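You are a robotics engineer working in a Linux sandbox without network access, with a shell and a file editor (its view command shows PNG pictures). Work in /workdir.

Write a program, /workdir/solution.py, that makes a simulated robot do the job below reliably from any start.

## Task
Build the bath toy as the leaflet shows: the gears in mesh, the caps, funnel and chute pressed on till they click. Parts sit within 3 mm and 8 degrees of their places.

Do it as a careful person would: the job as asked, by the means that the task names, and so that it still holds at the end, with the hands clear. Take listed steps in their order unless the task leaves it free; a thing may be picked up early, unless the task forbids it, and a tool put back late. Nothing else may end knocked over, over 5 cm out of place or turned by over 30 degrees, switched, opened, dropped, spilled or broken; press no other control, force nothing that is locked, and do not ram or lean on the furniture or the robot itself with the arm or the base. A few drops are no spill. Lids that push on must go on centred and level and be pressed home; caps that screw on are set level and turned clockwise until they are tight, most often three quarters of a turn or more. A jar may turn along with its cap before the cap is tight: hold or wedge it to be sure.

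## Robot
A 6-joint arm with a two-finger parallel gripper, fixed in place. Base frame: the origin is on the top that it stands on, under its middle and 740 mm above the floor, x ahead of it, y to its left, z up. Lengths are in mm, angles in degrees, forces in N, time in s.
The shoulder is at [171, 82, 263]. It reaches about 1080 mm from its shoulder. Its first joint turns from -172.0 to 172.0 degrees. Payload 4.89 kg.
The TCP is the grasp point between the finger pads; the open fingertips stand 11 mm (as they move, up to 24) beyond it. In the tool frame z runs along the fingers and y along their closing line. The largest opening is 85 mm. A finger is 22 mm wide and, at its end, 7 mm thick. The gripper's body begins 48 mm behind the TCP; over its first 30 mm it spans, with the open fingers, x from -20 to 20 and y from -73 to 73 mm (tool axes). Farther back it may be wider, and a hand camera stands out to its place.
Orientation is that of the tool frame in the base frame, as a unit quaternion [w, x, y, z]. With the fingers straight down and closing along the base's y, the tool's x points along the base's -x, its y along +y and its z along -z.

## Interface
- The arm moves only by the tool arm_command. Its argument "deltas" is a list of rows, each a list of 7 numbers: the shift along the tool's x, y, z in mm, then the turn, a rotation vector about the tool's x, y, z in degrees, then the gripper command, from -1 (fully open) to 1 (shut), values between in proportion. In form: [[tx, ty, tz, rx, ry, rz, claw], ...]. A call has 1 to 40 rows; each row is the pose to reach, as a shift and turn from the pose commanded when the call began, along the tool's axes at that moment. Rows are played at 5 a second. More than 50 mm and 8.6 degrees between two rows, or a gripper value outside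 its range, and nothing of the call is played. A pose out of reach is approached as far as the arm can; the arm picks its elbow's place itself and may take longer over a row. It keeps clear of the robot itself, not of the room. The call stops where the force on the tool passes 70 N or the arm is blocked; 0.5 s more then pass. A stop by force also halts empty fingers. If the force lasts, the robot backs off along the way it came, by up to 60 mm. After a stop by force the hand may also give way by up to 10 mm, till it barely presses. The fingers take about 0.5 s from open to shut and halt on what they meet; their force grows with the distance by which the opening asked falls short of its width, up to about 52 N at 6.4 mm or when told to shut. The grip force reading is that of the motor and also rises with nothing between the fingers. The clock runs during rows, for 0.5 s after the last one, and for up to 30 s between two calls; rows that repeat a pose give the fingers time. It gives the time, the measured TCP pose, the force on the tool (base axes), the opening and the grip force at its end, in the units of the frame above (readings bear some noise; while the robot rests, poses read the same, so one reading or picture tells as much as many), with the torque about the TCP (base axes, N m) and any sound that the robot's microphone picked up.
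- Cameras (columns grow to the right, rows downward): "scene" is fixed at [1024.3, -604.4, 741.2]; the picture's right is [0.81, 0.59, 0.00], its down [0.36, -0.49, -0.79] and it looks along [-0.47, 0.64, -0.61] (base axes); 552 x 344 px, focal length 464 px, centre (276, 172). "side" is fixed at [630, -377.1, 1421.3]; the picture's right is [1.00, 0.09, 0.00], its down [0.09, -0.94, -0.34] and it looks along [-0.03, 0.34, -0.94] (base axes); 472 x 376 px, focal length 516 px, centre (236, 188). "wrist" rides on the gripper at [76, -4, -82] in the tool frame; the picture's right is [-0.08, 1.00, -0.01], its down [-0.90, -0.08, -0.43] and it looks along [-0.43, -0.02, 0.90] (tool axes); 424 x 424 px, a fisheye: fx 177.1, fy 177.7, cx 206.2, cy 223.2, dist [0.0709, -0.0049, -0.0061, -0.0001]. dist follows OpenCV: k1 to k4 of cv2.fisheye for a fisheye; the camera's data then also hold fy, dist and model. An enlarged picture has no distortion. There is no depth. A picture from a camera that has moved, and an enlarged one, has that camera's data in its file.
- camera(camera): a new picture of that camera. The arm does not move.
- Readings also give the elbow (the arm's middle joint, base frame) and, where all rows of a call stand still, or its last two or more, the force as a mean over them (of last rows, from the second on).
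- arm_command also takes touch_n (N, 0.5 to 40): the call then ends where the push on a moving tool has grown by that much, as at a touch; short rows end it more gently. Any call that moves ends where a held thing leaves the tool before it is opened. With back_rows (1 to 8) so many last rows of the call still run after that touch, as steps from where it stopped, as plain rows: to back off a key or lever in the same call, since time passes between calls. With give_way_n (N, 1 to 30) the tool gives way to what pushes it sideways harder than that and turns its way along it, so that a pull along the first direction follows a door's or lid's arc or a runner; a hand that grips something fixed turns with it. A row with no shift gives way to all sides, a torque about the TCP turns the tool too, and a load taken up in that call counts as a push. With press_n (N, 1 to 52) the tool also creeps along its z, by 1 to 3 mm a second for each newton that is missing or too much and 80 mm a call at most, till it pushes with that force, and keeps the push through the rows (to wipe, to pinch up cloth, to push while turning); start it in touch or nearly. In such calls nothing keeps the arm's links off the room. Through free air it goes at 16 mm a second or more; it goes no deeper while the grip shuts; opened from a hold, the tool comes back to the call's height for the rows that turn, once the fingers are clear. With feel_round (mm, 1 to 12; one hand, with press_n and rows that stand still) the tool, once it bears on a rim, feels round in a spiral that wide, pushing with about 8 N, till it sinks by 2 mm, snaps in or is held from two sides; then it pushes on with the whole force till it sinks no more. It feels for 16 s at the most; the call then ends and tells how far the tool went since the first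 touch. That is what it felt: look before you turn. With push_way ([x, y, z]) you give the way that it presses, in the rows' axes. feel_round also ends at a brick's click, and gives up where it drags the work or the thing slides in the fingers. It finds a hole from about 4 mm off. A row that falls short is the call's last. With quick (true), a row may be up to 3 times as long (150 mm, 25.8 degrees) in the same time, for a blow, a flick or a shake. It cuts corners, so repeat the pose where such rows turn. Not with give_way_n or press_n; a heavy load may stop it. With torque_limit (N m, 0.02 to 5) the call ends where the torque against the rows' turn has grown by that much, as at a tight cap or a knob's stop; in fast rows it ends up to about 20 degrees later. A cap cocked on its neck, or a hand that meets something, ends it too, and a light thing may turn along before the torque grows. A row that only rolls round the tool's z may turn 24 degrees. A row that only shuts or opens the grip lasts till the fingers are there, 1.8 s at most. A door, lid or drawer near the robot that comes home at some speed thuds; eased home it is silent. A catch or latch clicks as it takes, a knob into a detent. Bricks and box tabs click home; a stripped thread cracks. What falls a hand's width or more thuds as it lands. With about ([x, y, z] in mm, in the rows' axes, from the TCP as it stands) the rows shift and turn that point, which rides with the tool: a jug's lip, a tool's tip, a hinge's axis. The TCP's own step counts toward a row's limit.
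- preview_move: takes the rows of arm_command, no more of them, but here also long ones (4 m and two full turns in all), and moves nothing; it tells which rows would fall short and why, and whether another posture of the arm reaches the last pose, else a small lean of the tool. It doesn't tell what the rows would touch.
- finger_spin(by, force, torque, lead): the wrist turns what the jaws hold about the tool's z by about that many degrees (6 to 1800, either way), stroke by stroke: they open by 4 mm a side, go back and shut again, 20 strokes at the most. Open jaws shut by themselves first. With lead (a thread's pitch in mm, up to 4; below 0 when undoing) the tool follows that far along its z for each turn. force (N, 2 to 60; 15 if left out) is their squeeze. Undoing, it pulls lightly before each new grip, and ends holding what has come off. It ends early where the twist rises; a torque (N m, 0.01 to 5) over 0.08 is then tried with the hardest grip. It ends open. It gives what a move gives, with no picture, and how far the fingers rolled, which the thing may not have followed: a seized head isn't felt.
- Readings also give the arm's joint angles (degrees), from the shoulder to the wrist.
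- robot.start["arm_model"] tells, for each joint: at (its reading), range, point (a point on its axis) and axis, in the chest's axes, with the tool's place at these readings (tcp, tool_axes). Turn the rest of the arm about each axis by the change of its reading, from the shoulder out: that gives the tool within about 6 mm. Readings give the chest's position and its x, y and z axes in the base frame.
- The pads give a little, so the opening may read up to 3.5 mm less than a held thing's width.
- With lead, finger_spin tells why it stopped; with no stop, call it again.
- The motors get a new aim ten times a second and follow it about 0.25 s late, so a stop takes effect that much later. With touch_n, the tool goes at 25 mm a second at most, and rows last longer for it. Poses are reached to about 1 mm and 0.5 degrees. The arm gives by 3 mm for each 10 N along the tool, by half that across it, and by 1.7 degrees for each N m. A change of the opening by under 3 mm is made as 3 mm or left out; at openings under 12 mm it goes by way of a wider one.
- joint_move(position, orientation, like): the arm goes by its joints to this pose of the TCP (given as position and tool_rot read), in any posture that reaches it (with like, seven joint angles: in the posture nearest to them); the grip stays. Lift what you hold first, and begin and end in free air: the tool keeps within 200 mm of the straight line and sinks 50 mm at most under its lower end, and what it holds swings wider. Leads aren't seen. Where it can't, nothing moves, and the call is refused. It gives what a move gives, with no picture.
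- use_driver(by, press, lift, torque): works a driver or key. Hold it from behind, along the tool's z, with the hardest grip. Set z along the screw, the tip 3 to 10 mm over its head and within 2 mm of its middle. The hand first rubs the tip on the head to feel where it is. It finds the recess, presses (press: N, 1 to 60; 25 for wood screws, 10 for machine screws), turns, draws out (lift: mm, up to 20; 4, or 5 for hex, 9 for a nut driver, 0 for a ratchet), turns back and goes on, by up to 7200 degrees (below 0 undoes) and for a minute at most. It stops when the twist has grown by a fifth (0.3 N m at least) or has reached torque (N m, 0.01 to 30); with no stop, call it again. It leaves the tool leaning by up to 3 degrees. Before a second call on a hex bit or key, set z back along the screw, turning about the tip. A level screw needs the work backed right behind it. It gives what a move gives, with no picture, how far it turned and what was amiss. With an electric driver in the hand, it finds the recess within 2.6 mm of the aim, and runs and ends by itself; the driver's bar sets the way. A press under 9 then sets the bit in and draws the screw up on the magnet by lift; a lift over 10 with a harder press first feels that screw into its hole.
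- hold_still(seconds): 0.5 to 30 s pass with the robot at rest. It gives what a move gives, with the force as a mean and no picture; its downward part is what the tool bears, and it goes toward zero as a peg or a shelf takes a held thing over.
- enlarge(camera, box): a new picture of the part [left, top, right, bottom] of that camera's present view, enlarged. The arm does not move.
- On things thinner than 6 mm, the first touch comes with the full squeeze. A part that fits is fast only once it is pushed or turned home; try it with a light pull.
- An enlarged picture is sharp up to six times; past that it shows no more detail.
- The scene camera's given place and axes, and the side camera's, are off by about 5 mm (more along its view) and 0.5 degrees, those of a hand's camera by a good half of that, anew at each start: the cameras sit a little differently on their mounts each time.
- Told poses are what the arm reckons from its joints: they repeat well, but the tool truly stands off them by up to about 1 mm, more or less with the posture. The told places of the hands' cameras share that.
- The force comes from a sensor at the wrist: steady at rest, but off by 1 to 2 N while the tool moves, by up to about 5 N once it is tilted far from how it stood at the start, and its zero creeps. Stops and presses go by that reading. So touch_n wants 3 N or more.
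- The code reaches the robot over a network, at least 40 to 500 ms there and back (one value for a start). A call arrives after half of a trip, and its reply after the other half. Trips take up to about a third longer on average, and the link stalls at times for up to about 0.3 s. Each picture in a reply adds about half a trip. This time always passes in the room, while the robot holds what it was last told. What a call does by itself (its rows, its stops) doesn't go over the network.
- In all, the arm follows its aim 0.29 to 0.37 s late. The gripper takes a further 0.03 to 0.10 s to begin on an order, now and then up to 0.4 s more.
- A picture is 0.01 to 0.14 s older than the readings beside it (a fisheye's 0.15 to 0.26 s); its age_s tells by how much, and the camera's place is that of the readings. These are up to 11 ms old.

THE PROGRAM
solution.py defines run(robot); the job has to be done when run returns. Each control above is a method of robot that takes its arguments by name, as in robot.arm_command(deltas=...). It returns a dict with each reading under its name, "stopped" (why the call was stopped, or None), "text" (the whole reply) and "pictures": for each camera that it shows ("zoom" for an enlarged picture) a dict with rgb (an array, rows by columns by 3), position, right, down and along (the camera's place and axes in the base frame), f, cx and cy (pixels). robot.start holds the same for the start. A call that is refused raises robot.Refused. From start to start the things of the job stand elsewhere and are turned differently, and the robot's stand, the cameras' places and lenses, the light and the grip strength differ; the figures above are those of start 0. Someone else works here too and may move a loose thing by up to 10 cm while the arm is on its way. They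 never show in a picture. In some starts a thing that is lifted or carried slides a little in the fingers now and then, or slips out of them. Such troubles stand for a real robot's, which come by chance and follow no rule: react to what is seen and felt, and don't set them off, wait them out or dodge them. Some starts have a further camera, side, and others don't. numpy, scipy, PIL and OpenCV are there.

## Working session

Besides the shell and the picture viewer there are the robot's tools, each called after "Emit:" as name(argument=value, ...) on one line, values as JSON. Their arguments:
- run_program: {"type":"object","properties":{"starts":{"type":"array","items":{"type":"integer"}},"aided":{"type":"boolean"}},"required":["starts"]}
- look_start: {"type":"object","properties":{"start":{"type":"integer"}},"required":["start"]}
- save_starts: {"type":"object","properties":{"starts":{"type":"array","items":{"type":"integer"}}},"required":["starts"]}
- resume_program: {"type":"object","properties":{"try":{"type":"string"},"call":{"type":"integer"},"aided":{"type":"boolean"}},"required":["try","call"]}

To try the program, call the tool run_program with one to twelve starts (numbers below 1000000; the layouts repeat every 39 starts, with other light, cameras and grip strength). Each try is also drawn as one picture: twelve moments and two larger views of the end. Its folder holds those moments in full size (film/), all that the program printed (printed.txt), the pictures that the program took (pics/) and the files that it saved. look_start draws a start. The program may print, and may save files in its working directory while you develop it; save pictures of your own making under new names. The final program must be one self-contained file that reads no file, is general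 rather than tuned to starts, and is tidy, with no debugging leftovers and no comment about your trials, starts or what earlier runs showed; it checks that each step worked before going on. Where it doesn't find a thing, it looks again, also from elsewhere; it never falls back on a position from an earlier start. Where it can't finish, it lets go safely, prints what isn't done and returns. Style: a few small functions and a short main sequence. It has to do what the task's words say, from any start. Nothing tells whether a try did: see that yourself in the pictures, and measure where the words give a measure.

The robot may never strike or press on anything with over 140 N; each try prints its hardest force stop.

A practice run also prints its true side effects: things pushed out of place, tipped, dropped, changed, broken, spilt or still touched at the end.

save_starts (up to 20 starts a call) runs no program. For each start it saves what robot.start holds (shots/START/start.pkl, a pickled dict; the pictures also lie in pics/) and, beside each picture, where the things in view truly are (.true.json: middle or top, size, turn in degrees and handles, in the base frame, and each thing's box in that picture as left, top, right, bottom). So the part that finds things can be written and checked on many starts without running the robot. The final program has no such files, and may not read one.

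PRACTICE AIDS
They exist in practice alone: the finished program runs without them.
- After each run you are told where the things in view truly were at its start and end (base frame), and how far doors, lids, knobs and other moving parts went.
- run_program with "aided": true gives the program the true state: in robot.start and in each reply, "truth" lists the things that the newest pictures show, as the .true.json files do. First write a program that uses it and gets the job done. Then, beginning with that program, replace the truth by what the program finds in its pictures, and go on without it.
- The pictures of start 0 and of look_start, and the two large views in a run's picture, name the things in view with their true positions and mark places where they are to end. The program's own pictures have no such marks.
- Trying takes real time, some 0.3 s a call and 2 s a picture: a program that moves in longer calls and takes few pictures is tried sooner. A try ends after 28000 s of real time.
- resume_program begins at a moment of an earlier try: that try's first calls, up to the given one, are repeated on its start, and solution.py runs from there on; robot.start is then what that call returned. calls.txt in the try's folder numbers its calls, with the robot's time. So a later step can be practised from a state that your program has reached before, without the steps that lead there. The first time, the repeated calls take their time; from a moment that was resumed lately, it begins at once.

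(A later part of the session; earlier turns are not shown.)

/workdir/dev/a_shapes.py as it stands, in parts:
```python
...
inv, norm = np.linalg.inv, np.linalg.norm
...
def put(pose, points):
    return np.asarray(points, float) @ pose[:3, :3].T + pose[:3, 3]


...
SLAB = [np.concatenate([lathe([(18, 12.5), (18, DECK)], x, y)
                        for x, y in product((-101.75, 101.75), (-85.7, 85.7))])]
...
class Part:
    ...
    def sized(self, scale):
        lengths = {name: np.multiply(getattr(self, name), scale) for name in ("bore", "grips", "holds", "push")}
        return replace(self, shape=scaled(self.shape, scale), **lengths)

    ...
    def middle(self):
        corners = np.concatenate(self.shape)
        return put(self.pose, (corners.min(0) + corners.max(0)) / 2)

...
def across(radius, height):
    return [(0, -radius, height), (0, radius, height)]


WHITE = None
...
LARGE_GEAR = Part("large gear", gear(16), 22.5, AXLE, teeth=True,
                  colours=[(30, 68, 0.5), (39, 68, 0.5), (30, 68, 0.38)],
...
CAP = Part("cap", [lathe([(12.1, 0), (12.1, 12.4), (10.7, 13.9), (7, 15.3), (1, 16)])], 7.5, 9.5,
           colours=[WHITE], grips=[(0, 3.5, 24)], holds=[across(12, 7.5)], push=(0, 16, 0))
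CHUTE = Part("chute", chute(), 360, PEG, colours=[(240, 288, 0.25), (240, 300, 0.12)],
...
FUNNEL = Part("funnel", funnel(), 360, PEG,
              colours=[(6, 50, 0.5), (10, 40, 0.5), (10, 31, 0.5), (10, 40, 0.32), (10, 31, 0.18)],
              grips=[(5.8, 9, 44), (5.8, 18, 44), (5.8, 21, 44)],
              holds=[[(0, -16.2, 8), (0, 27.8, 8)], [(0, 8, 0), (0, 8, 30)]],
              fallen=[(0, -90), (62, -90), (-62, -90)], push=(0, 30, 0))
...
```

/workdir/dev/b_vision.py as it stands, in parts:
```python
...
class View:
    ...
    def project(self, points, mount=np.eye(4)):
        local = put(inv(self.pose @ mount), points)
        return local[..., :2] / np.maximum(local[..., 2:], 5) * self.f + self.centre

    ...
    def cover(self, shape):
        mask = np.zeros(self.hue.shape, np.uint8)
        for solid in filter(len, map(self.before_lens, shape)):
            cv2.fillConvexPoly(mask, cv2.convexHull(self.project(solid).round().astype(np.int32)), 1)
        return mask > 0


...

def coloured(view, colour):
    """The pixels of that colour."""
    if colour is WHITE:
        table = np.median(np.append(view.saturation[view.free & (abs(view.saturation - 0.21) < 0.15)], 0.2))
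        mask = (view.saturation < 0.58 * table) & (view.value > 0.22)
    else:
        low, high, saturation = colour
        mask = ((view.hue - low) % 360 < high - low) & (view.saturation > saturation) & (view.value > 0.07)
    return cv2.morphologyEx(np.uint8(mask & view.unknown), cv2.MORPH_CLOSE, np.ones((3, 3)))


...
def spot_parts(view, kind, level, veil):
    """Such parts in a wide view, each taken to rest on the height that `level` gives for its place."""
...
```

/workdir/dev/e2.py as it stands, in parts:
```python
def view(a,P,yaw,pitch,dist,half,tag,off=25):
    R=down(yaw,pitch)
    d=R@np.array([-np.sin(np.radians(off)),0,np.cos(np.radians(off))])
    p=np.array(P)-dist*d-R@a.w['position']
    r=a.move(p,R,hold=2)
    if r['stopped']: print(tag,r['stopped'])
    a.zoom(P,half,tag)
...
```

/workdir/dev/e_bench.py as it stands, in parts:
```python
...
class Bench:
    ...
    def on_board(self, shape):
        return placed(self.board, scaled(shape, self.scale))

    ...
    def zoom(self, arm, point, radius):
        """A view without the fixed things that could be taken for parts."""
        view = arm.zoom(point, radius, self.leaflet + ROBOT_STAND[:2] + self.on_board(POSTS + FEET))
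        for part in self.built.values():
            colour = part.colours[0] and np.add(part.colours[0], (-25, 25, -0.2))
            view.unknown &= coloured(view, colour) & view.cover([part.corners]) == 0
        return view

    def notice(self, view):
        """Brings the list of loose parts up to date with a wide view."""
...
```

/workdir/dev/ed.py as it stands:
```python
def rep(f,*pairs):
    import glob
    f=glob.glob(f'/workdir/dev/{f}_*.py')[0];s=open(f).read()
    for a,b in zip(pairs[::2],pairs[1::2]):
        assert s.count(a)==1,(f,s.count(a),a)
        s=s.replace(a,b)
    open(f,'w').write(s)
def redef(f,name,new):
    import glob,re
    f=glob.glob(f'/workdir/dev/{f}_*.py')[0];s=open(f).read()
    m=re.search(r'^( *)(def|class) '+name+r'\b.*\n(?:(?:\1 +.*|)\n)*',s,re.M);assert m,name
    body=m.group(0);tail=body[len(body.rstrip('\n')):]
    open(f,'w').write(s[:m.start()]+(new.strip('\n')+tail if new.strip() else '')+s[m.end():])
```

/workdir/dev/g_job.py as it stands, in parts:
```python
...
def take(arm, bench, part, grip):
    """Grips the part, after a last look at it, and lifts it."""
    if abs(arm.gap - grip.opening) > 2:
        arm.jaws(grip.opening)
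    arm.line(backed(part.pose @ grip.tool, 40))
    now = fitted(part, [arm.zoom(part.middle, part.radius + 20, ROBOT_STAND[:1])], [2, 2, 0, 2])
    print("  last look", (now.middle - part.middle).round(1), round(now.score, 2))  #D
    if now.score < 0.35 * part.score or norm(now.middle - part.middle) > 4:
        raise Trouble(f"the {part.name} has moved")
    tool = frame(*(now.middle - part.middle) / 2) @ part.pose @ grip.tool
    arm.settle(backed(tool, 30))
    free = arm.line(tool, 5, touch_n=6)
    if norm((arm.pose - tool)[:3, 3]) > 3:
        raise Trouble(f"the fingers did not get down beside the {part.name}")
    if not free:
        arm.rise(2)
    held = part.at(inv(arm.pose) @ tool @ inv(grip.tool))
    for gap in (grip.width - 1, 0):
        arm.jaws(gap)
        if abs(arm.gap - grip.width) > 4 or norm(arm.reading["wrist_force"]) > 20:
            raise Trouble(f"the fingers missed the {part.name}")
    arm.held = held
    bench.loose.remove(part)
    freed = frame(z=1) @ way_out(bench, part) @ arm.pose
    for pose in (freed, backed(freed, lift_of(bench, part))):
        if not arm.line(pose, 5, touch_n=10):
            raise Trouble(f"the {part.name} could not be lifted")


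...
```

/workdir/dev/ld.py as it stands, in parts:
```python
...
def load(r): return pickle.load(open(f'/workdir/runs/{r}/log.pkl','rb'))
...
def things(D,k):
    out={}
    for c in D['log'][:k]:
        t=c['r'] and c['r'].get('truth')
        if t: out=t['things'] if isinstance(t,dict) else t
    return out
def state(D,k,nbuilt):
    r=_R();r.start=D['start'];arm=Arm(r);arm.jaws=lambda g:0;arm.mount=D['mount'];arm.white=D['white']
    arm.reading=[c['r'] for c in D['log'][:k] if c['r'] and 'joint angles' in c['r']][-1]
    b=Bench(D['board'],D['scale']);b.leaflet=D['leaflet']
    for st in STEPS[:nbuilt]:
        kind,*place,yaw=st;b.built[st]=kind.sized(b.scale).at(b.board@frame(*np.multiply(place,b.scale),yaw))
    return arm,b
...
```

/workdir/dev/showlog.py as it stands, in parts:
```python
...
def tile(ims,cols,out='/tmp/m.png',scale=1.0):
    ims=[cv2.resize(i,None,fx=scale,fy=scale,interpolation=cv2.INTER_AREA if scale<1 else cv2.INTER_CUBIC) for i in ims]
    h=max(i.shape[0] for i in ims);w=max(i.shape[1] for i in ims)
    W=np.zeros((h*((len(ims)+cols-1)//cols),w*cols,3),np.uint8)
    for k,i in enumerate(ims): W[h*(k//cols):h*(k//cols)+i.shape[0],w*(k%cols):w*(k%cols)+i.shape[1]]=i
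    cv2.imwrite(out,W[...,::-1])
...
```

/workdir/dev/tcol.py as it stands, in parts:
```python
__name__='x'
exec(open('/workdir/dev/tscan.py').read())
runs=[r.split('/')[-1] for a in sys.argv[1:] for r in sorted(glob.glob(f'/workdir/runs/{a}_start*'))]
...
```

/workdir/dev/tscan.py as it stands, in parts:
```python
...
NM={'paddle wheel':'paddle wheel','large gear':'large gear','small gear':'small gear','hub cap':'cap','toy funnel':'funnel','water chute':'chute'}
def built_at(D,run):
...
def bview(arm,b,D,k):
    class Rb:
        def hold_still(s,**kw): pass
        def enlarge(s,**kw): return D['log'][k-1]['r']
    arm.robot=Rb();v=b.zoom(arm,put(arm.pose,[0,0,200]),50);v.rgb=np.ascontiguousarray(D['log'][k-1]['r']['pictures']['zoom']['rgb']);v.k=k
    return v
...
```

```bash
cd /workdir && OMP_NUM_THREADS=1 python3 dev/tscan.py 032 | cut -c1-230; cat > /tmp/e.py <<'E'
exec(open('/workdir/dev/ed.py').read())
rep('a','WHITE = None\n',"WHITES = [0.58, 0.72]  # the most saturation of a white part, as a share of the table's\n",
'colours=[WHITE], grips=[(0, 3.5, 24)], holds=[across(12, 7.5)],','colours=WHITES, grips=[(0, 3.5, 24)], holds=[across(12, 7.5)], fallen=[(85, 0)],')
redef('b','coloured','''
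def coloured(view, colour, leeway=(0, 0, 0)):
    """The pixels of that colour."""
    if colour in WHITES:
        table = np.median(np.append(view.saturation[view.free & (abs(view.saturation - 0.21) < 0.15)], 0.2))
        mask = (view.saturation < colour * table) & (view.value > 0.22)
    else:
        low, high, saturation = np.add(colour, leeway)
        mask = ((view.hue - low) % 360 < high - low) & (view.saturation > saturation) & (view.value > 0.07)
    return cv2.morphologyEx(np.uint8(mask & view.unknown), cv2.MORPH_CLOSE, np.ones((3, 3)))
''')
rep('b','if colour is WHITE:','if colour in WHITES:')
rep('e','''            colour = part.colours[0] and np.add(part.colours[0], (-25, 25, -0.2))
            view.unknown &= coloured(view, colour) & view.cover([part.corners]) == 0''','''            view.unknown &= coloured(view, part.colours[0], (-25, 25, -0.2)) & view.cover([part.corners]) == 0''')
rep('g','if norm((arm.pose - tool)[:3, 3]) > 3:','if norm((arm.pose - tool)[:3, 3]) > 4.5:')
E
python3 /tmp/e.py; echo; OMP_NUM_THREADS=1 python3 dev/tscan.py 032 | cut -c1-230
```

```text
032_start39 n=24 miss [] 0 false [(59, 'cap', 0.48, -98, -359), (59, 'cap', 0.41, -66, -356), (67, 'funnel', 0.83, 334, 353), (156, 'funnel', 0.55, 398, 181), (196, 'funnel', 0.7, 375, 184), (290, 'funnel', 0.69, 315, 292)] 6
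032_start40 n=48 miss [(433, 'cap'), (521, 'cap'), (525, 'cap'), (564, 'cap'), (572, 'cap')] 5 false [(58, 'cap', 0.53, -251, -368), (68, 'funnel', 0.82, 527, 35), (347, 'cap', 0.51, -169, -200), (386, 'cap', 0.47, -171, -197), (5
032_start41 n=19 miss [] 0 false [(50, 'funnel', 0.65, -333, 348), (58, 'cap', 0.68, 21, -364), (62, 'funnel', 0.52, 423, -33), (62, 'funnel', 0.42, 377, -214), (110, 'funnel', 0.56, 137, 207), (155, 'cap', 0.58, -407, -185)] 9
032_start42 n=25 miss [] 0 false [(54, 'funnel', 0.73, -345, -3), (58, 'cap', 0.55, -98, -361)] 2
032_start43 n=30 miss [(71, 'cap')] 1 false [(50, 'cap', 0.53, -201, -93), (58, 'cap', 0.47, 24, -365), (299, 'cap', 0.54, -201, -94)] 3
032_start44 n=34 miss [] 0 false [(221, 'cap', 0.47, -166, -199)] 1
032_start45 n=38 miss [] 0 false [] 0
032_start46 n=29 miss [] 0 false [(219, 'cap', 0.48, -163, -197)] 1
032_start47 n=24 miss [] 0 false [(50, 'cap', 0.61, -298, -90)] 1
032_start48 n=26 miss [] 0 false [(50, 'cap', 0.44, -206, -97), (58, 'cap', 0.43, -252, -365), (112, 'cap', 0.64, -482, -190)] 3
032_start52 n=25 miss [] 0 false [(62, 'funnel', 0.73, 414, -106), (66, 'funnel', 0.53, 310, 364), (66, 'funnel', 0.49, 394, 437), (66, 'large gear', 0.44, 561, 70), (280, 'cap', 0.53, -394, -215), (367, 'funnel', 0.42, -196, 47)]
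032_start53 n=29 miss [(110, 'cap'), (368, 'chute')] 2 false [(66, 'funnel', 0.61, 547, 40)] 1

032_start39 n=24 miss [] 0 false [(59, 'cap', 0.48, -98, -359), (59, 'cap', 0.41, -66, -356), (67, 'funnel', 0.83, 334, 353), (156, 'funnel', 0.55, 398, 181), (156, 'cap', 0.54, 280, -62), (196, 'funnel', 0.7, 375, 184)] 7
032_start40 n=48 miss [] 0 false [(54, 'cap', 0.45, -418, -329), (58, 'cap', 0.53, -251, -368), (68, 'funnel', 0.82, 527, 35), (73, 'cap', 0.55, -551, -55), (104, 'cap', 0.41, -178, -110), (233, 'cap', 0.65, -222, -324)] 16
032_start41 n=19 miss [] 0 false [(50, 'funnel', 0.65, -333, 348), (58, 'cap', 0.68, 21, -364), (62, 'funnel', 0.52, 423, -33), (62, 'funnel', 0.42, 377, -214), (71, 'cap', 0.57, -301, -225), (71, 'cap', 0.47, -305, -198)] 13
032_start42 n=25 miss [] 0 false [(54, 'funnel', 0.73, -345, -3), (58, 'cap', 0.65, 17, -364), (58, 'cap', 0.55, -98, -361), (58, 'cap', 0.46, -81, -287), (58, 'cap', 0.42, -33, -327), (62, 'cap', 0.46, 191, -325)] 8
032_start43 n=30 miss [(71, 'cap')] 1 false [(50, 'cap', 0.53, -201, -93), (58, 'cap', 0.57, -214, -320), (58, 'cap', 0.49, 53, -315), (58, 'cap', 0.47, 24, -365), (150, 'cap', 0.71, -82, -281), (236, 'cap', 0.53, 146, -261)] 10
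032_start44 n=34 miss [] 0 false [(58, 'cap', 0.61, -221, -322), (188, 'cap', 0.56, -77, -286), (188, 'cap', 0.48, 78, -298), (221, 'cap', 0.47, -166, -199), (233, 'cap', 0.54, -80, -287)] 5
032_start45 n=38 miss [] 0 false [(58, 'cap', 0.68, -201, -365), (58, 'cap', 0.46, -190, -331), (166, 'cap', 0.68, 19, -363), (221, 'cap', 0.61, -415, -330), (221, 'cap', 0.47, -265, -353), (255, 'cap', 0.45, -154, -194)] 7
032_start46 n=29 miss [] 0 false [(50, 'cap', 0.49, -204, -26), (54, 'cap', 0.4, -533, -368), (58, 'cap', 0.66, 52, -313), (219, 'cap', 0.49, 93, -116), (219, 'cap', 0.48, -163, -197), (330, 'cap', 0.66, -78, -278)] 6
032_start47 n=24 miss [] 0 false [(50, 'cap', 0.61, -298, -90), (318, 'cap', 0.79, -214, -320)] 2
032_start48 n=26 miss [] 0 false [(50, 'cap', 0.44, -206, -97), (58, 'cap', 0.43, -252, -365), (112, 'cap', 0.64, -482, -190)] 3
032_start52 n=25 miss [] 0 false [(62, 'funnel', 0.73, 414, -106), (66, 'funnel', 0.53, 310, 364), (66, 'funnel', 0.49, 394, 437), (66, 'large gear', 0.44, 561, 70), (280, 'cap', 0.58, -169, -198), (280, 'cap', 0.53, -394, -215)] 
032_start53 n=29 miss [(368, 'chute')] 1 false [(54, 'cap', 0.53, -521, -291), (66, 'funnel', 0.61, 547, 40)] 2
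```

```bash
cd /workdir && cat > /tmp/t1.py <<'E'
__name__='x'
exec(open('/workdir/dev/tscan.py').read())
ims=[];print=lambda *a:0
for s,k in [(40,233),(40,73),(41,71),(43,150),(44,188),(45,221),(46,219),(47,318),(39,156),(46,50),(48,112),(45,58)]:
    run=f'032_start{s}';D=load(run);arm,b=state(D,k,built_at(D,run)[k]);v=bview(arm,b,D,k);b.notice(v);im=v.rgb.copy()
    for p in b.loose:
        if p.name=='cap': u=tuple(v.project(p.middle).astype(int).tolist());cv2.circle(im,u,28,(0,255,0));cv2.putText(im,f'{p.score:.2f}',(u[0]-20,u[1]+45),0,.6,(255,0,0))
    ims.append(im)
tile(ims,4,scale=0.7)
E
python3 /tmp/t1.py
```

```text
(no output)
```

View /tmp/m.png

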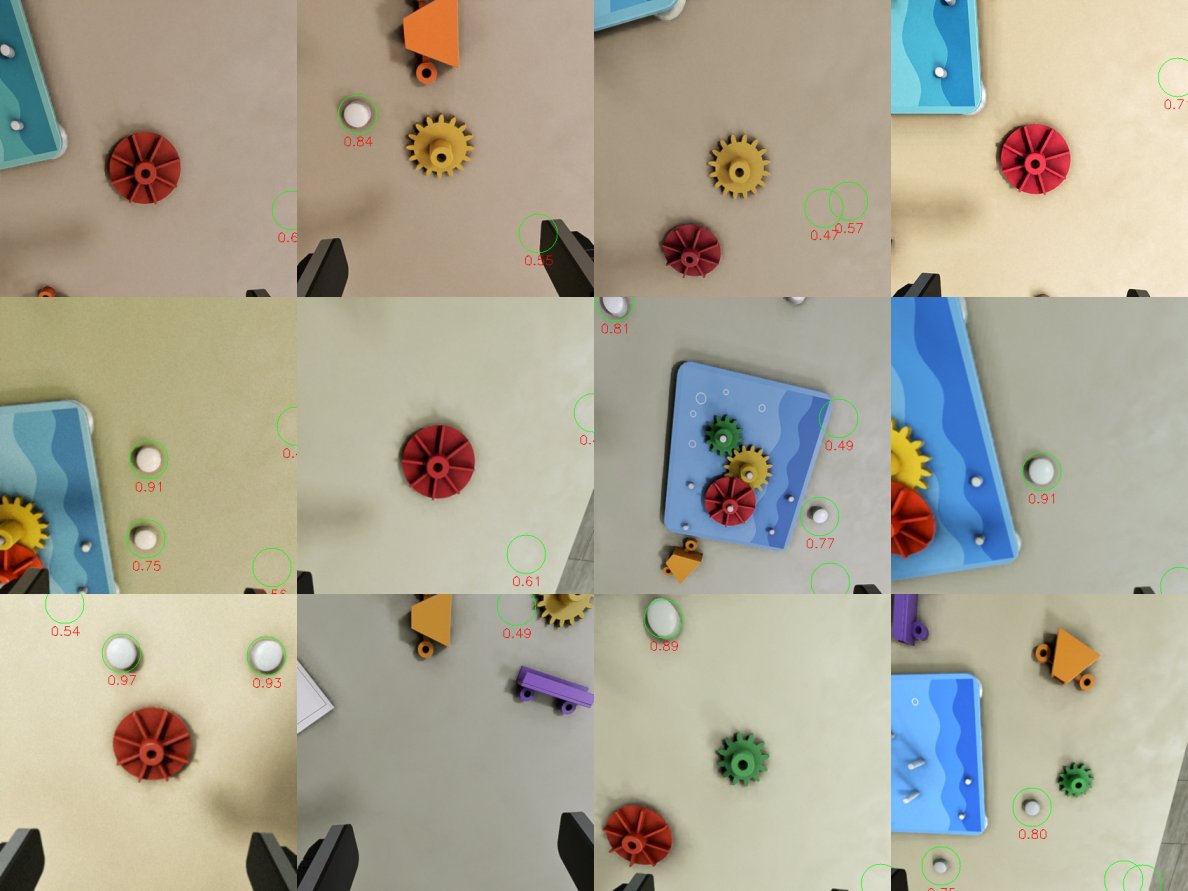

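```bash
cd /workdir && cat > /tmp/t1.py <<'E'
__name__='x'
exec(open('/workdir/dev/tscan.py').read())
import os,builtins
print=lambda *a:0
def contrast(view,rim):
    inside=cv2.fillPoly(np.zeros(view.hue.shape,np.uint8),[rim],1)
    ring=cv2.dilate(inside,np.ones((9,9)))>cv2.dilate(inside,np.ones((3,3)))
    d=(view.colour[ring&view.free]-np.median(view.colour[inside>0],axis=0))*[1,1,1,0.1]
    return np.median(norm(d,axis=1)) if len(d) else 0
_oc=off_colour;last=[0]
def off_colour(view,rim,c): last[0]=(view,rim);return _oc(view,rim,c)
T={};F={}
for run in [r for r in sorted(os.listdir('runs')) if r[:3] in('032','028')]:
    D=load(run);NB=built_at(D,run)
    for k in [k for k,c in enumerate(D['log'],1) if c['name']=='enlarge' and 'scan' in c['stack']][:(45 if run=='032_start40' else 12)]:
        arm,b=state(D,k,NB[k]);v=bview(arm,b,D,k)
        for kind in (CAP,FUNNEL,LARGE_GEAR):
            for p in spot_parts(v,kind.sized(b.scale),b.level,b.on_board(SLAB)):
                if p.score>.4 and np.all(abs(put(inv(b.board), p.middle)[:2] - [0, 40]) < [680, 410]):
                    ok=any(t['name'] in NM and norm(p.middle[:2]-t['centre'][:2])<25 for t in things(D,k)+things(D,1))
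                    (T if ok else F).setdefault(kind.name,set()).add((round(float(contrast(*last[0])),3),run[9:],k))
for n in T: builtins.print(n,len(T[n]),sorted(T[n])[:8],'\n  false',len(F.get(n,[])),np.percentile([x[0] for x in F.get(n,[(0,)])],[10,30,50,60,70,80,90,100]).round(3).tolist())
E
OMP_NUM_THREADS=1 python3 /tmp/t1.py
```

```text
cap 442 [(0.027, '12', 47), (0.027, '12', 213), (0.027, '48', 46), (0.028, '12', 213), (0.029, '12', 47), (0.029, '12', 209), (0.029, '2', 62), (0.029, '46', 219)] 
  false 89 [0.002, 0.003, 0.004, 0.004, 0.005, 0.005, 0.007, 0.012]
funnel 281 [(0.096, '42', 70), (0.098, '23', 71), (0.113, '42', 70), (0.118, '36', 204), (0.119, '44', 221), (0.123, '36', 204), (0.128, '32', 96), (0.13, '32', 96)] 
  false 39 [0.01, 0.023, 0.199, 0.207, 0.229, 0.246, 0.311, 0.383]
large gear 174 [(0.114, '10', 50), (0.115, '10', 50), (0.129, '46', 50), (0.134, '40', 50), (0.135, '41', 54), (0.136, '41', 71), (0.138, '43', 50), (0.139, '40', 54)] 
  false 5 [0.026, 0.055, 0.15, 0.153, 0.156, 0.167, 0.184, 0.201]
```

```bash
cd /workdir && wc -l dev/[a-z]_*.py && cat dev/a_*.py dev/b_*.py
```

```text
  232 dev/a_shapes.py
  325 dev/b_vision.py
  171 dev/c_arm.py
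   70 dev/d_moves.py
  157 dev/e_bench.py
  160 dev/f_plan.py
  253 dev/g_job.py
   40 dev/z_wrap.py
 1408 total
"""Builds the bath toy: large gear, small gear, paddle wheel, three caps, chute, funnel.

Things are found by fitting the outlines of their shapes to pictures. A shape is a list of
convex solids, each given by its corners; a pose is a 4 x 4 matrix. Units: mm, degrees, N.
"""
from contextlib import suppress
from dataclasses import dataclass, replace
from itertools import chain, islice, product

import cv2
import numpy as np
from scipy.ndimage import gaussian_filter1d
from scipy.optimize import least_squares, minimize
from scipy.spatial import ConvexHull
from scipy.spatial.transform import Rotation


class Trouble(Exception):
    """A step did not work."""


# ---------------------------------------------------------------- geometry

inv, norm = np.linalg.inv, np.linalg.norm
DOWN = np.diag([-1.0, 1, -1, 1])  # the tool with its fingers straight down


def frame(x=0, y=0, z=0, yaw=0, pitch=0, roll=0):
    pose = np.eye(4)
    pose[:3, :3] = Rotation.from_euler("ZYX", [yaw, pitch, roll], degrees=True).as_matrix()
    pose[:3, 3] = x, y, z
    return pose


def put(pose, points):
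    return np.asarray(points, float) @ pose[:3, :3].T + pose[:3, 3]


def placed(pose, shape):
    return [put(pose, solid) for solid in shape]


def scaled(shape, scale):
    return [solid * scale for solid in shape]


def wrap(angle, period=360):
    return (angle + period / 2) % period - period / 2


def bearing(vector):
    return np.degrees(np.arctan2(vector[1], vector[0]))


def turn_of(pose):
    return Rotation.from_matrix(pose[:3, :3]).as_rotvec(degrees=True)


def tilt_of(pose):
    return np.degrees(np.arccos(np.clip(pose[2, 2], -1, 1)))


def share(pose, part):
    """That part of the pose's shift and turn."""
    result = frame(*pose[:3, 3] * part)
    result[:3, :3] = Rotation.from_rotvec(turn_of(pose) * part, degrees=True).as_matrix()
    return result


def prism(corners, low, high):
    return np.array([[x, y, z] for z in (low, high) for x, y in corners], float)


def box(xs, ys, zs):
    return np.array(list(product(xs, ys, zs)), float)


def lathe(profile, x=0, y=0, sides=32):
    """A round solid from (radius, height) pairs."""
    angles = np.arange(sides) * 2 * np.pi / sides
    return np.array([[x + r * np.cos(a), y + r * np.sin(a), z] for r, z in profile for a in angles])


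def as_balls(points, radius=0):
    return np.c_[points, np.full(len(points), radius)]


class Obstacles:
    """Convex solids, for asking how far balls (x, y, z, radius) stay from them."""

    def __init__(self, solids):
        faces = [np.unique(ConvexHull(s).equations.round(4), axis=0) for s in solids]
        self.firsts = np.cumsum([0] + [len(f) for f in faces[:-1]])
        self.faces = np.concatenate(faces).astype(np.float32)

    def gaps(self, balls):
        """How far each ball stays from each solid."""
        beyond = np.c_[balls[:, :3], np.ones(len(balls))].astype(np.float32) @ self.faces.T
        return np.maximum.reduceat(beyond, self.firsts, axis=1) - balls[:, 3:]

    def clearance(self, balls):
        return self.gaps(balls).min()


# ---------------------------------------------------------------- the toy at its nominal size

DECK, AXLE, PEG = 18, 44.5, 11.7  # heights: the board's top; axles and pegs above it
WHEEL_AXLE, MIDDLE_AXLE, SMALL_AXLE = (-47.1, 5.1), (3.2, -11.3), (41.2, 31.0)
AXLES = [MIDDLE_AXLE, SMALL_AXLE, WHEEL_AXLE]
PEGS = [(-103.2, 67.15), (-35.2, 67.15), (-83.3, -68.0), (-25.0, -82.5)]
SLAB = [np.concatenate([lathe([(18, 12.5), (18, DECK)], x, y)
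                        for x, y in product((-101.75, 101.75), (-85.7, 85.7))])]
POSTS = [lathe([(4, DECK), (4, DECK + height - 1.2), (2.8, DECK + height)], *place)
         for places, height in ((AXLES, AXLE), (PEGS, PEG)) for place in places]
FEET = [lathe([(24, 0), (18, 8)], x, y, sides=12) for x, y in product((-100, 100), (-84, 84))]

LEAFLET_FACE = frame(roll=62)  # from the middle of its foot
LEAFLET = [np.r_[put(LEAFLET_FACE, box((-212, 212), (0, 300), (0,))), box((-212, 212), (195,), (0,))]]
LEAFLET_DRAWINGS = [(-190, -108, 192, 245), (-98, 92, 175, 230), (118, 205, 175, 228),
                    (-186, -116, 102, 148), (-85, -15, 102, 148), (22, 98, 88, 118),
                    (-142, -58, 20, 75), (57, 138, 14, 77)]  # left, right, bottom, top

HUB = lathe([(10.9, 0), (10.9, 33), (9.9, 34)])


def gear(teeth):
    r = 2 * teeth
    flank = [(r - 5.5, 2.8), (r, 2.35), (r + 3.2, 0.8)]
    tooth = prism([(x, side * y) for x, y in flank for side in (-1, 1)], 0, 7.7)
    return [HUB, lathe([(r - 4.5, 0), (r - 4.5, 7.7)])] + [
        put(frame(yaw=360 * k / teeth), tooth) for k in range(teeth)]


def paddle_wheel():
    paddle = box((0, 37.3), (-1.1, 1.1), (12.5, 22.2))
    return [HUB, lathe([(20, 0), (20, 9)]), lathe([(37.8, 9.3), (37.8, 12.5)], sides=48)] + [
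        put(frame(yaw=45 * k), paddle) for k in range(8)]


def eyes(apart):
    return [lathe([(9.5, 0), (9.5, 12)], x) for x in (-apart / 2, apart / 2)]


def chute():
    plates = (11, (0, 28)), (30, (0, 3)), (25.1, (26, 28))
    return eyes(60) + [box((-47.8, 47.8), (8.1, y), heights) for y, heights in plates]


def funnel():
    return eyes(68) + [prism([(-29.7, 27.8), (29.7, 27.8), (10.9, -16.2), (-10.9, -16.2)], 0, 30),
                       box((-30, 30), (-2.5, 2.5), (0, 11.5))]


@dataclass(eq=False)
class Part:
    name: str
    shape: list
    symmetry: float  # the turn after which it looks the same
    bore: float  # how far its post goes into it
    colours: list  # lowest and highest hue and least saturation, for several lights; the usual first
    grips: list  # from above: y of the grip's middle, height of the fingertips, width; the best first
    holds: list  # from any side: two opposite points
    fallen: tuple = ()  # its pitch and roll when it lies on its side, then those to which it is turned from there
    teeth: bool = False
    push: tuple = ()  # where fingertips press it home: y, height, their opening
    pose: np.ndarray = None
    score: float = 0  # how well it matched the picture

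    def sized(self, scale):
        lengths = {name: np.multiply(getattr(self, name), scale) for name in ("bore", "grips", "holds", "push")}
        return replace(self, shape=scaled(self.shape, scale), **lengths)

    def at(self, pose):
        return replace(self, pose=pose)

    def moved(self, motion):
        return self.at(motion @ self.pose)

    @property
    def solids(self):
        return placed(self.pose, self.shape)

    @property
    def corners(self):
        return put(self.pose, np.concatenate(self.shape))

    @property
    def middle(self):
        corners = np.concatenate(self.shape)
        return put(self.pose, (corners.min(0) + corners.max(0)) / 2)

    @property
    def radius(self):
        return norm(self.corners - self.middle, axis=1).max()


def stood(part, point):
    """The part, shifted so that it rests on that point with its middle above it."""
    return part.moved(frame(*np.subtract(point, [*part.middle[:2], part.corners[:, 2].min()])))


def across(radius, height):
    return [(0, -radius, height), (0, radius, height)]


WHITES = [0.58, 0.72]  # the most saturation of a white part, as a share of the table's
HUB_GRIPS, HUB_HOLD = [(0, 13, 21.8), (0, 21, 21.8)], across(10.9, 26)
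LARGE_GEAR = Part("large gear", gear(16), 22.5, AXLE, teeth=True,
                  colours=[(30, 68, 0.5), (39, 68, 0.5), (30, 68, 0.38)],
                  grips=HUB_GRIPS, holds=[HUB_HOLD, across(34.8, 4)], fallen=[(133, 0)])
SMALL_GEAR = Part("small gear", gear(12), 30, AXLE, teeth=True,
                  colours=[(95, 153, 0.42), (95, 150, 0.22)],
                  grips=HUB_GRIPS, holds=[HUB_HOLD, across(26.8, 4)], fallen=[(123, 0)])
WHEEL = Part("paddle wheel", paddle_wheel(), 45, AXLE, teeth=True,
             colours=[(-17, 19, 0.5), (-25, 9, 0.5), (-25, 16, 0.25)],
             grips=[(0, 24.5, 21.8)], holds=[across(22.8, 4)])
CAP = Part("cap", [lathe([(12.1, 0), (12.1, 12.4), (10.7, 13.9), (7, 15.3), (1, 16)])], 7.5, 9.5,
           colours=WHITES, grips=[(0, 3.5, 24)], holds=[across(12, 7.5)], fallen=[(85, 0)], push=(0, 16, 0))
CHUTE = Part("chute", chute(), 360, PEG, colours=[(240, 288, 0.25), (240, 300, 0.12)],
             grips=[(16.6, 7, 17), (16.6, 21, 17)],
             holds=[[(x - 9.5, 0, 4), (x + 9.5, 0, 4)] for x in (-30, 30)] + [[(0, 19, 0), (0, 19, 28)]],
             fallen=[(0, -101), (0, 50)], push=(-6, 12, 53))
FUNNEL = Part("funnel", funnel(), 360, PEG,
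              colours=[(6, 50, 0.5), (10, 40, 0.5), (10, 31, 0.5), (10, 40, 0.32), (10, 31, 0.18)],
              grips=[(5.8, 9, 44), (5.8, 18, 44), (5.8, 21, 44)],
              holds=[[(0, -16.2, 8), (0, 27.8, 8)], [(0, 8, 0), (0, 8, 30)]],
              fallen=[(0, -90), (62, -90), (-62, -90)], push=(0, 30, 0))

# The parts in the leaflet's order, each with its seat on the board: x, y, z and turn.
STEPS = [(LARGE_GEAR, *MIDDLE_AXLE, DECK, 0), (SMALL_GEAR, *SMALL_AXLE, DECK, 0), (WHEEL, *WHEEL_AXLE, DECK, 0),
         *[(CAP, *axle, DECK + 35, 0) for axle in AXLES],
         (CHUTE, -54.15, -75.25, DECK, -14), (FUNNEL, -69.2, 67.15, DECK, 0)]

# ---------------------------------------------------------------- pictures

def camera_pose(picture):
    pose = np.eye(4)
    pose[:3] = np.c_[picture["right"], picture["down"], picture["along"], picture["position"]]
    return pose


def balanced(rgb, white):
    """The picture without its colour cast. An overexposed channel counts as the pixel's brightest."""
    even, overexposed = rgb / white, np.clip((rgb - 246) / 6, 0, 1)
    return even + overexposed * (even.max(2, keepdims=True) - even)


class View:
    """A picture without distortion. The solids in `hiding` stand before what is sought in it."""

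    def __init__(self, picture, mount=np.eye(4), white=(1, 1, 1), hiding=()):
        self.pose = camera_pose(picture) @ mount
        self.f, self.centre = picture["f"], np.array([picture["cx"], picture["cy"]]) - 0.5
        rgb = cv2.GaussianBlur(balanced(np.float32(picture["rgb"]), np.float32(white)), (0, 0), 0.8)
        self.hue, self.saturation, self.value = cv2.split(cv2.cvtColor(rgb / 255, cv2.COLOR_RGB2HSV))
        light = (rgb + 8).sum(2, keepdims=True)
        self.colour = np.dstack([(rgb + 8) / light, np.log(light)])  # red, green, blue shares; light
        self.free = ~self.cover(hiding)
        self.unknown = self.free.copy()  # the pixels that no known part accounts for

    def project(self, points, mount=np.eye(4)):
        local = put(inv(self.pose @ mount), points)
        return local[..., :2] / np.maximum(local[..., 2:], 5) * self.f + self.centre

    def rays(self, pixels):
        return np.c_[(np.asarray(pixels) - self.centre) / self.f, np.ones(len(pixels))] @ self.pose[:3, :3].T

    def onto(self, pixels, height):
        """Where the pixels' rays meet the level plane at that height."""
        rays = self.rays(pixels)
        return self.pose[:3, 3] + rays * (height - self.pose[2, 3]) / np.minimum(rays[:, 2:], -1e-3)

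    def slide(self, part, pixel):
        """The part, slid on its level till its middle shows at the pixel."""
        return part.moved(frame(*self.onto([pixel], part.middle[2])[0] - part.middle))

    def size(self, part):
        return part.radius * self.f / max(put(inv(self.pose), part.middle)[2], 5)

    def before_lens(self, solid):
        """The solid without what lies behind the lens."""
        depth = put(inv(self.pose), solid)[:, 2] - 5
        cuts = [solid[i] + (solid[k] - solid[i]) * depth[i] / (depth[i] - depth[k])
                for i, k in product(np.flatnonzero(depth > 0), np.flatnonzero(depth <= 0))]
        return np.r_[solid[depth > 0], np.reshape(cuts, (-1, 3))]

    def cover(self, shape):
        mask = np.zeros(self.hue.shape, np.uint8)
        for solid in filter(len, map(self.before_lens, shape)):
            cv2.fillConvexPoly(mask, cv2.convexHull(self.project(solid).round().astype(np.int32)), 1)
        return mask > 0


def sample(image, pixels):
    """The image's values at rows of pixels; zero outside it."""
    return cv2.remap(np.asarray(image, np.float32), pixels.astype(np.float32), None, cv2.INTER_LINEAR)


def contours(mask):
    mask = cv2.morphologyEx(mask.astype(np.uint8), cv2.MORPH_OPEN, np.ones((3, 3)))
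    return [c[:, 0] for c in cv2.findContours(mask, cv2.RETR_EXTERNAL, cv2.CHAIN_APPROX_NONE)[0] if len(c) > 20]


def outline(view, shape):
    """Points on the shape's silhouette, and its outward normals in the picture."""
    points, normals, hulls = [], [], []
    for solid in shape:
        pixels = view.project(solid)
        ring = cv2.convexHull(pixels.astype(np.float32), returnPoints=False)[:, 0]
        ring = np.r_[ring, ring[0]]
        sides = np.diff(pixels[ring], axis=0)
        lengths = norm(sides, axis=1) + 1e-9
        outward = np.c_[sides[:, 1], -sides[:, 0]] / lengths[:, None]
        hulls.append((outward, (outward * pixels[ring[:-1]]).sum(1)))
        run = np.r_[0, np.cumsum(lengths)]
        stops = np.arange(2, run[-1], max(4, run[-1] / 400))
        points.append(np.stack([np.interp(stops, run, c) for c in solid[ring].T], 1))
        normals.append(outward[np.searchsorted(run, stops) - 1])
    points, normals = np.concatenate(points), np.concatenate(normals)
    outside = view.project(points) + 2 * normals
    bare = np.all([(outside @ n.T - offsets).max(1) > 0 for n, offsets in hulls], axis=0)
    return points[bare], normals[bare]


def edges(view, shape, reach):
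    """Seeks the edge of the shape's colour within `reach` pixels of its outline.

    Gives the outline's visible points, their normals, the edge's pixels and its strengths.
    """
    points, normals = outline(view, shape)
    steps = np.arange(-reach - 2, reach + 2.1, 0.5)
    lines = view.project(points)[:, None] + steps[:, None] * normals[:, None]
    seen = sample(view.free, lines).min(1) > 0.99 if len(lines) else np.zeros(0, bool)
    if not seen.any():
        return points[:0], normals[:0], normals[:0], np.zeros(0)
    points, normals, lines = points[seen], normals[seen], lines[seen]
    colours = sample(view.colour, lines)
    unlike = norm(colours[..., :3] - np.median(colours[:, :len(steps) // 2 - 3, :3], axis=(0, 1)), axis=2)
    rise = gaussian_filter1d(unlike, 1.5, order=1) + 0.03 * abs(gaussian_filter1d(colours[..., 3], 1.5, order=1))
    rows, peak = np.arange(len(rise)), rise[:, 3:-3].argmax(1) + 3
    before, top, after = (rise[rows, peak + k] for k in (-1, 0, 1))
    fine = np.clip((before - after) / (before - 2 * top + after - 1e-9), -2, 2) / 4
    return points, normals, lines[rows, peak] + fine[:, None] * normals, top


def refine(shapes, pose, views, slack, reaches):
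    """Fits the shapes' outlines to the views. Gives their pose, their scale and the camera's shift.

    `slack` tells how far each may be off: the pose (as for frame), the scale, the camera's pose.
    """
    slack = np.r_[slack, np.zeros(13 - len(slack))]

    def unpack(x):
        x = x * slack
        return pose @ frame(*x[:6]), 1 + x[6], frame(*x[7:])

    def as_seen(x, view):
        at, scale, mount = x
        return view.pose @ inv(view.pose @ mount) @ at @ np.diag([scale, scale, scale, 1])

    def misses(x):
        state = unpack(x)
        return np.concatenate([x] + [((view.project(put(as_seen(state, view), points)) - pixels) * normals).sum(1)
                                     for view, points, normals, pixels in found])

    x = np.zeros(13)
    for reach in reaches:
        found = []
        for view, shape in product(views, shapes):
            at = as_seen(unpack(x), view)
            points, normals, pixels, strength = edges(view, placed(at, shape), reach)
            if len(points):
                clear = strength > 0.3 * np.percentile(strength, 70)
                found.append((view, put(inv(at), points[clear]), normals[clear], pixels[clear]))
        x = least_squares(misses, x, loss="cauchy", f_scale=reach / 4, max_nfev=12).x
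    return unpack(x)


def agreement(view, shape):
    """The share of the shape's visible outline that has an edge on it."""
    points, _, pixels, strength = edges(view, shape, 8)
    return np.sum((norm(view.project(points) - pixels, axis=1) < 2) & (strength > 0.001)) / max(len(points), 25)


def spot_board(view):
    """The rough pose and scale of the board, from its blue patch; None if the view has none."""
    blue = (abs(view.hue - 188) < 50) & (view.saturation > 0.2) & (view.value > 0.2)
    for contour in sorted(contours(blue & view.free), key=len, reverse=True):
        rim = view.onto(contour, DECK - 5)[:, :2].astype(np.float32)
        middle, sides, yaw = cv2.minAreaRect(rim)
        if abs(max(sides) - 245) < 45 and abs(min(sides) - 212) < 40 and cv2.contourArea(rim) > 0.75 * np.prod(sides):
            poses = [frame(*middle, -5, yaw + turn) for turn in (0, 90, 180, 270)]
            size = sum(sides) / 455
            waves = box(range(-80, 81, 10), (-85,), (DECK,)) * size
            pose = min(poses, key=lambda p: sample(view.colour, view.project(put(p, waves))[None])[0, :, 0].mean())
            pose, scale, _ = refine([scaled(SLAB, size)], pose, [view], [20, 20, 0, 10, 0, 0, 0.1], (10, 7, 5, 3))
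            return pose, size * scale
    return None


def spot_leaflet(views, board):
    """The leaflet's solid behind the board, from the pattern of its blue drawings, and how well it fits."""
    grid = box(range(-200, 201, 12), range(6, 290, 12), (0,))
    drawn = np.any([(grid[:, 0] > left) & (grid[:, 0] < right) & (grid[:, 1] > bottom) & (grid[:, 1] < top)
                    for left, right, bottom, top in LEAFLET_DRAWINGS], axis=0)
    blues = [cv2.GaussianBlur(-view.colour[..., 0], (0, 0), 1.5) for view in views]

    def stand(x):
        return board @ frame(100 * x[0], 100 * x[1], 0, 20 * x[2]) @ np.diag([1 + 0.1 * np.tanh(x[3])] * 3 + [1])

    def misfit(x):
        total = 0
        for view, blue in zip(views, blues):
            pixels = view.project(put(stand(x) @ LEAFLET_FACE, grid))[None]
            values = sample(blue, pixels)[0]
            seen = values < -0.05
            if drawn[seen].sum() > 40 and not drawn[seen].all():
                values = np.clip(values[seen] - np.median(values[seen]), -0.01, 0.05)
                total -= seen.mean() * np.nan_to_num(np.corrcoef(values, drawn[seen])[0, 1])
        return total

    guess = min(product(np.arange(-2.5, 2.6, 0.25), np.arange(0.6, 3.7, 0.25), np.arange(-1.2, 1.3, 0.4), [0]), key=misfit)
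    best = minimize(misfit, guess, method="Nelder-Mead",
                    options={"initial_simplex": guess + 0.25 * np.eye(5, 4), "xatol": 0.01})
    return placed(stand(best.x), LEAFLET), -best.fun



def colour_cast(views, whites):
    """The camera's gains for red, green and blue, from points that are white."""
    samples = []
    for view in views:
        pixels = view.project(whites)[None]
        samples += list(sample(view.colour, pixels)[sample(view.free & (view.value < 0.96), pixels) > 0.99])
    return 3 * np.median(samples or [[1 / 3] * 3], axis=0)[:3]


def coloured(view, colour, leeway=(0, 0, 0)):
    """The pixels of that colour."""
    if colour in WHITES:
        table = np.median(np.append(view.saturation[view.free & (abs(view.saturation - 0.21) < 0.15)], 0.2))
        mask = (view.saturation < colour * table) & (view.value > 0.22)
    else:
        low, high, saturation = np.add(colour, leeway)
        mask = ((view.hue - low) % 360 < high - low) & (view.saturation > saturation) & (view.value > 0.07)
    return cv2.morphologyEx(np.uint8(mask & view.unknown), cv2.MORPH_CLOSE, np.ones((3, 3)))


def off_colour(view, rim, colour):
    """A penalty that grows as the hue within the rim departs from the middle of that colour."""
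    if colour in WHITES:
        return 0
    hues = view.hue[cv2.fillPoly(np.zeros_like(view.hue), [rim], 1) > 0]
    return np.clip(0.03 * (abs(np.median(wrap(hues - np.mean(colour[:2])))) - 11), 0, 0.25)


class Patch:
    """A part's pixels in a view, for trying silhouettes on. The part may go on where `veiled` is set."""

    def __init__(self, view, rims, radius, veiled):
        self.view, self.shrink = view, min(1, 40 / radius)
        votes = cv2.fillPoly(np.where(veiled, np.float32(-0.1), np.float32(-1)), rims, 1)
        votes = cv2.resize(votes, None, fx=self.shrink, fy=self.shrink, interpolation=cv2.INTER_AREA)
        self.votes, self.area = np.pad(votes, 80, constant_values=-0.3), max(votes[votes > 0].sum(), 1)

    def match(self, part):
        """How well the part's silhouette fits (1 at best) if shifted a little, and its middle's pixel then."""
        middle, stencil = self.view.project(part.middle), np.zeros((97, 97), np.float32)
        for solid in part.solids:
            corners = (self.view.project(solid) - middle) * self.shrink + 48
            cv2.fillConvexPoly(stencil, cv2.convexHull(np.int32(16 * corners)), 1, shift=4)
        x, y = np.clip(np.int32(middle * self.shrink), 0, np.array(self.votes.shape[::-1]) - 161)
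        _, best, _, place = cv2.minMaxLoc(cv2.matchTemplate(self.votes[y:y + 161, x:x + 161], stencil, cv2.TM_CCORR))
        return best / self.area, (np.add(place, (x, y)) - 31.5) / self.shrink - 0.5


def patch_of(view, part, veil):
    """The patch that best covers the part's rough place, in any of its colours."""
    def touching(colour):
        return [rim for rim in contours(coloured(view, colour)) if (cv2.fillPoly(0 * near, [rim], 1) & near).any()]

    rough = np.uint8(view.cover(part.solids))
    near = cv2.dilate(rough, np.ones((15, 15)))
    rims = min(map(touching, part.colours), key=lambda rims: np.sum(cv2.fillPoly(0 * rough, rims, 1) != rough))
    return Patch(view, rims, view.size(part), ~view.unknown | view.cover(veil))


def spot_parts(view, kind, level, veil):
    """Such parts in a wide view, each taken to rest on the height that `level` gives for its place."""
    veiled = ~view.unknown | view.cover(veil)
    for rim in [rim for colour in kind.colours for rim in contours(coloured(view, colour))]:
        centre, radius = cv2.minEnclosingCircle(rim)
        floor, penalty = level(view.onto([centre], DECK)[0]), off_colour(view, rim, kind.colours[0])
        for lie in [(0, 0), *kind.fallen]:
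            part = view.slide(stood(kind.at(frame(0, 0, 0, 0, *lie)), (0, 0, floor)), centre)
            if (0.35 if any(lie) else 0.55) < radius / view.size(part) < 1.5:
                patch = Patch(view, [rim], view.size(part), veiled)
                yaws = np.arange(0, 360 if any(lie) else kind.symmetry, 7.5)
                trials = [view.slide(part.moved(frame(yaw=yaw)), centre) for yaw in yaws]
                score, pixel, part = max([(*patch.match(trial), trial) for trial in trials], key=lambda fit: fit[0])
                yield replace(view.slide(part, pixel), score=score - penalty - 0.25 * any(lie))
                if score > 0.8:
                    break


def best_turns(patches, part, turns):
    """The part, turned about its middle in each of these ways and shifted onto the patches; the best first."""
    middle, fits = part.middle, []
    for turn in turns:
        trial = part.moved(frame(*middle) @ turn @ frame(*-middle))
        scores, pixels = zip(*[patch.match(trial) for patch in patches])
        weight, pull = 0.003 * np.eye(3), 0
        for patch, pixel in zip(patches, pixels):
            ray = patch.view.rays([pixel])[0]
            off_ray = np.eye(3) - np.outer(ray, ray) / (ray @ ray)
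            weight, pull = weight + off_ray, pull + off_ray @ (patch.view.pose[:3, 3] - middle)
        fits.append(replace(trial.moved(frame(*np.linalg.solve(weight, pull))), score=np.mean(scores)))
    return sorted(fits, key=lambda fit: -fit.score)


def fitted(part, views, slack, anchor=None):
    """The part, fitted to far or to near edges in the views, with `slack` along and about the anchor's axes."""
    anchor, fits = frame(*part.middle) if anchor is None else anchor, []
    for reaches in ((16, 10, 6, 4, 3), (5, 4, 3)):
        fit = part.moved(refine([placed(inv(anchor), part.solids)], anchor, views, slack, reaches)[0] @ inv(anchor))
        fits.append(replace(fit, score=np.mean([agreement(view, fit.solids) for view in views])))
    return max(fits, key=lambda fit: fit.score)


def shows_bore(view, part):
    """Whether the part's underside is in view, with the dark bore in its middle."""
    bore, rim = (np.median(sample(view.value, view.project(put(part.pose, lathe([(r, 0)])))[None])) for r in (2, 8.5))
    eye = put(inv(part.pose), view.pose[:3, 3])
    return eye[2] < -0.5 * norm(eye) and bore < 0.75 * rim


def measure_part(views, part, floor, veil):
    """The part's exact pose in near views: upright on the floor if that fits, else any way up."""
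    patches = [patch_of(view, part, veil) for view in views]
    part = part.at(frame(*part.middle - part.at(frame()).middle))
    upright = best_turns(patches, part, [frame(yaw=yaw) for yaw in np.arange(0, part.symmetry, 3.75)])[0]
    fits = [fitted(stood(upright, (*upright.middle[:2], floor)), views, [5, 5, 0.5, 5])]
    print("    upright", round(upright.score, 2), upright.pose[:3, 3].round(1), round(fits[0].score, 2), fits[0].pose[:3, 3].round(1))  #D
    if fits[0].score < 0.7:
        turns = [frame(yaw=yaw, pitch=tilt) @ frame(yaw=spin - yaw) for tilt in range(0, 181, 20)
                 for yaw in np.linspace(0, 360, int(17 * np.sin(np.radians(tilt))) + 1, endpoint=False)
                 for spin in np.arange(0, part.symmetry, 15)]
        trials = best_turns(patches, upright, turns)
        for _ in range(8):
            fits.append(fitted(trials[0], views, [5, 5, 5, 10, 10, 10]))
            trials = [trial for trial in trials if tilt_of(inv(trials[0].pose) @ trial.pose) > 25]
        print("    any", [(round(float(f.score), 2), round(tilt_of(f.pose))) for f in fits])  #D
    best = max(fits, key=lambda fit: fit.score + 0.1 * (fit is fits[0]))
    flipped = best.at(best.pose @ frame(z=0.8 * best.shape[0][:, 2].max(), roll=180))
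    if part.name == CAP.name and any(shows_bore(view, flipped) for view in views):
        return fitted(flipped, views, [2, 2, 2])
    return best
```

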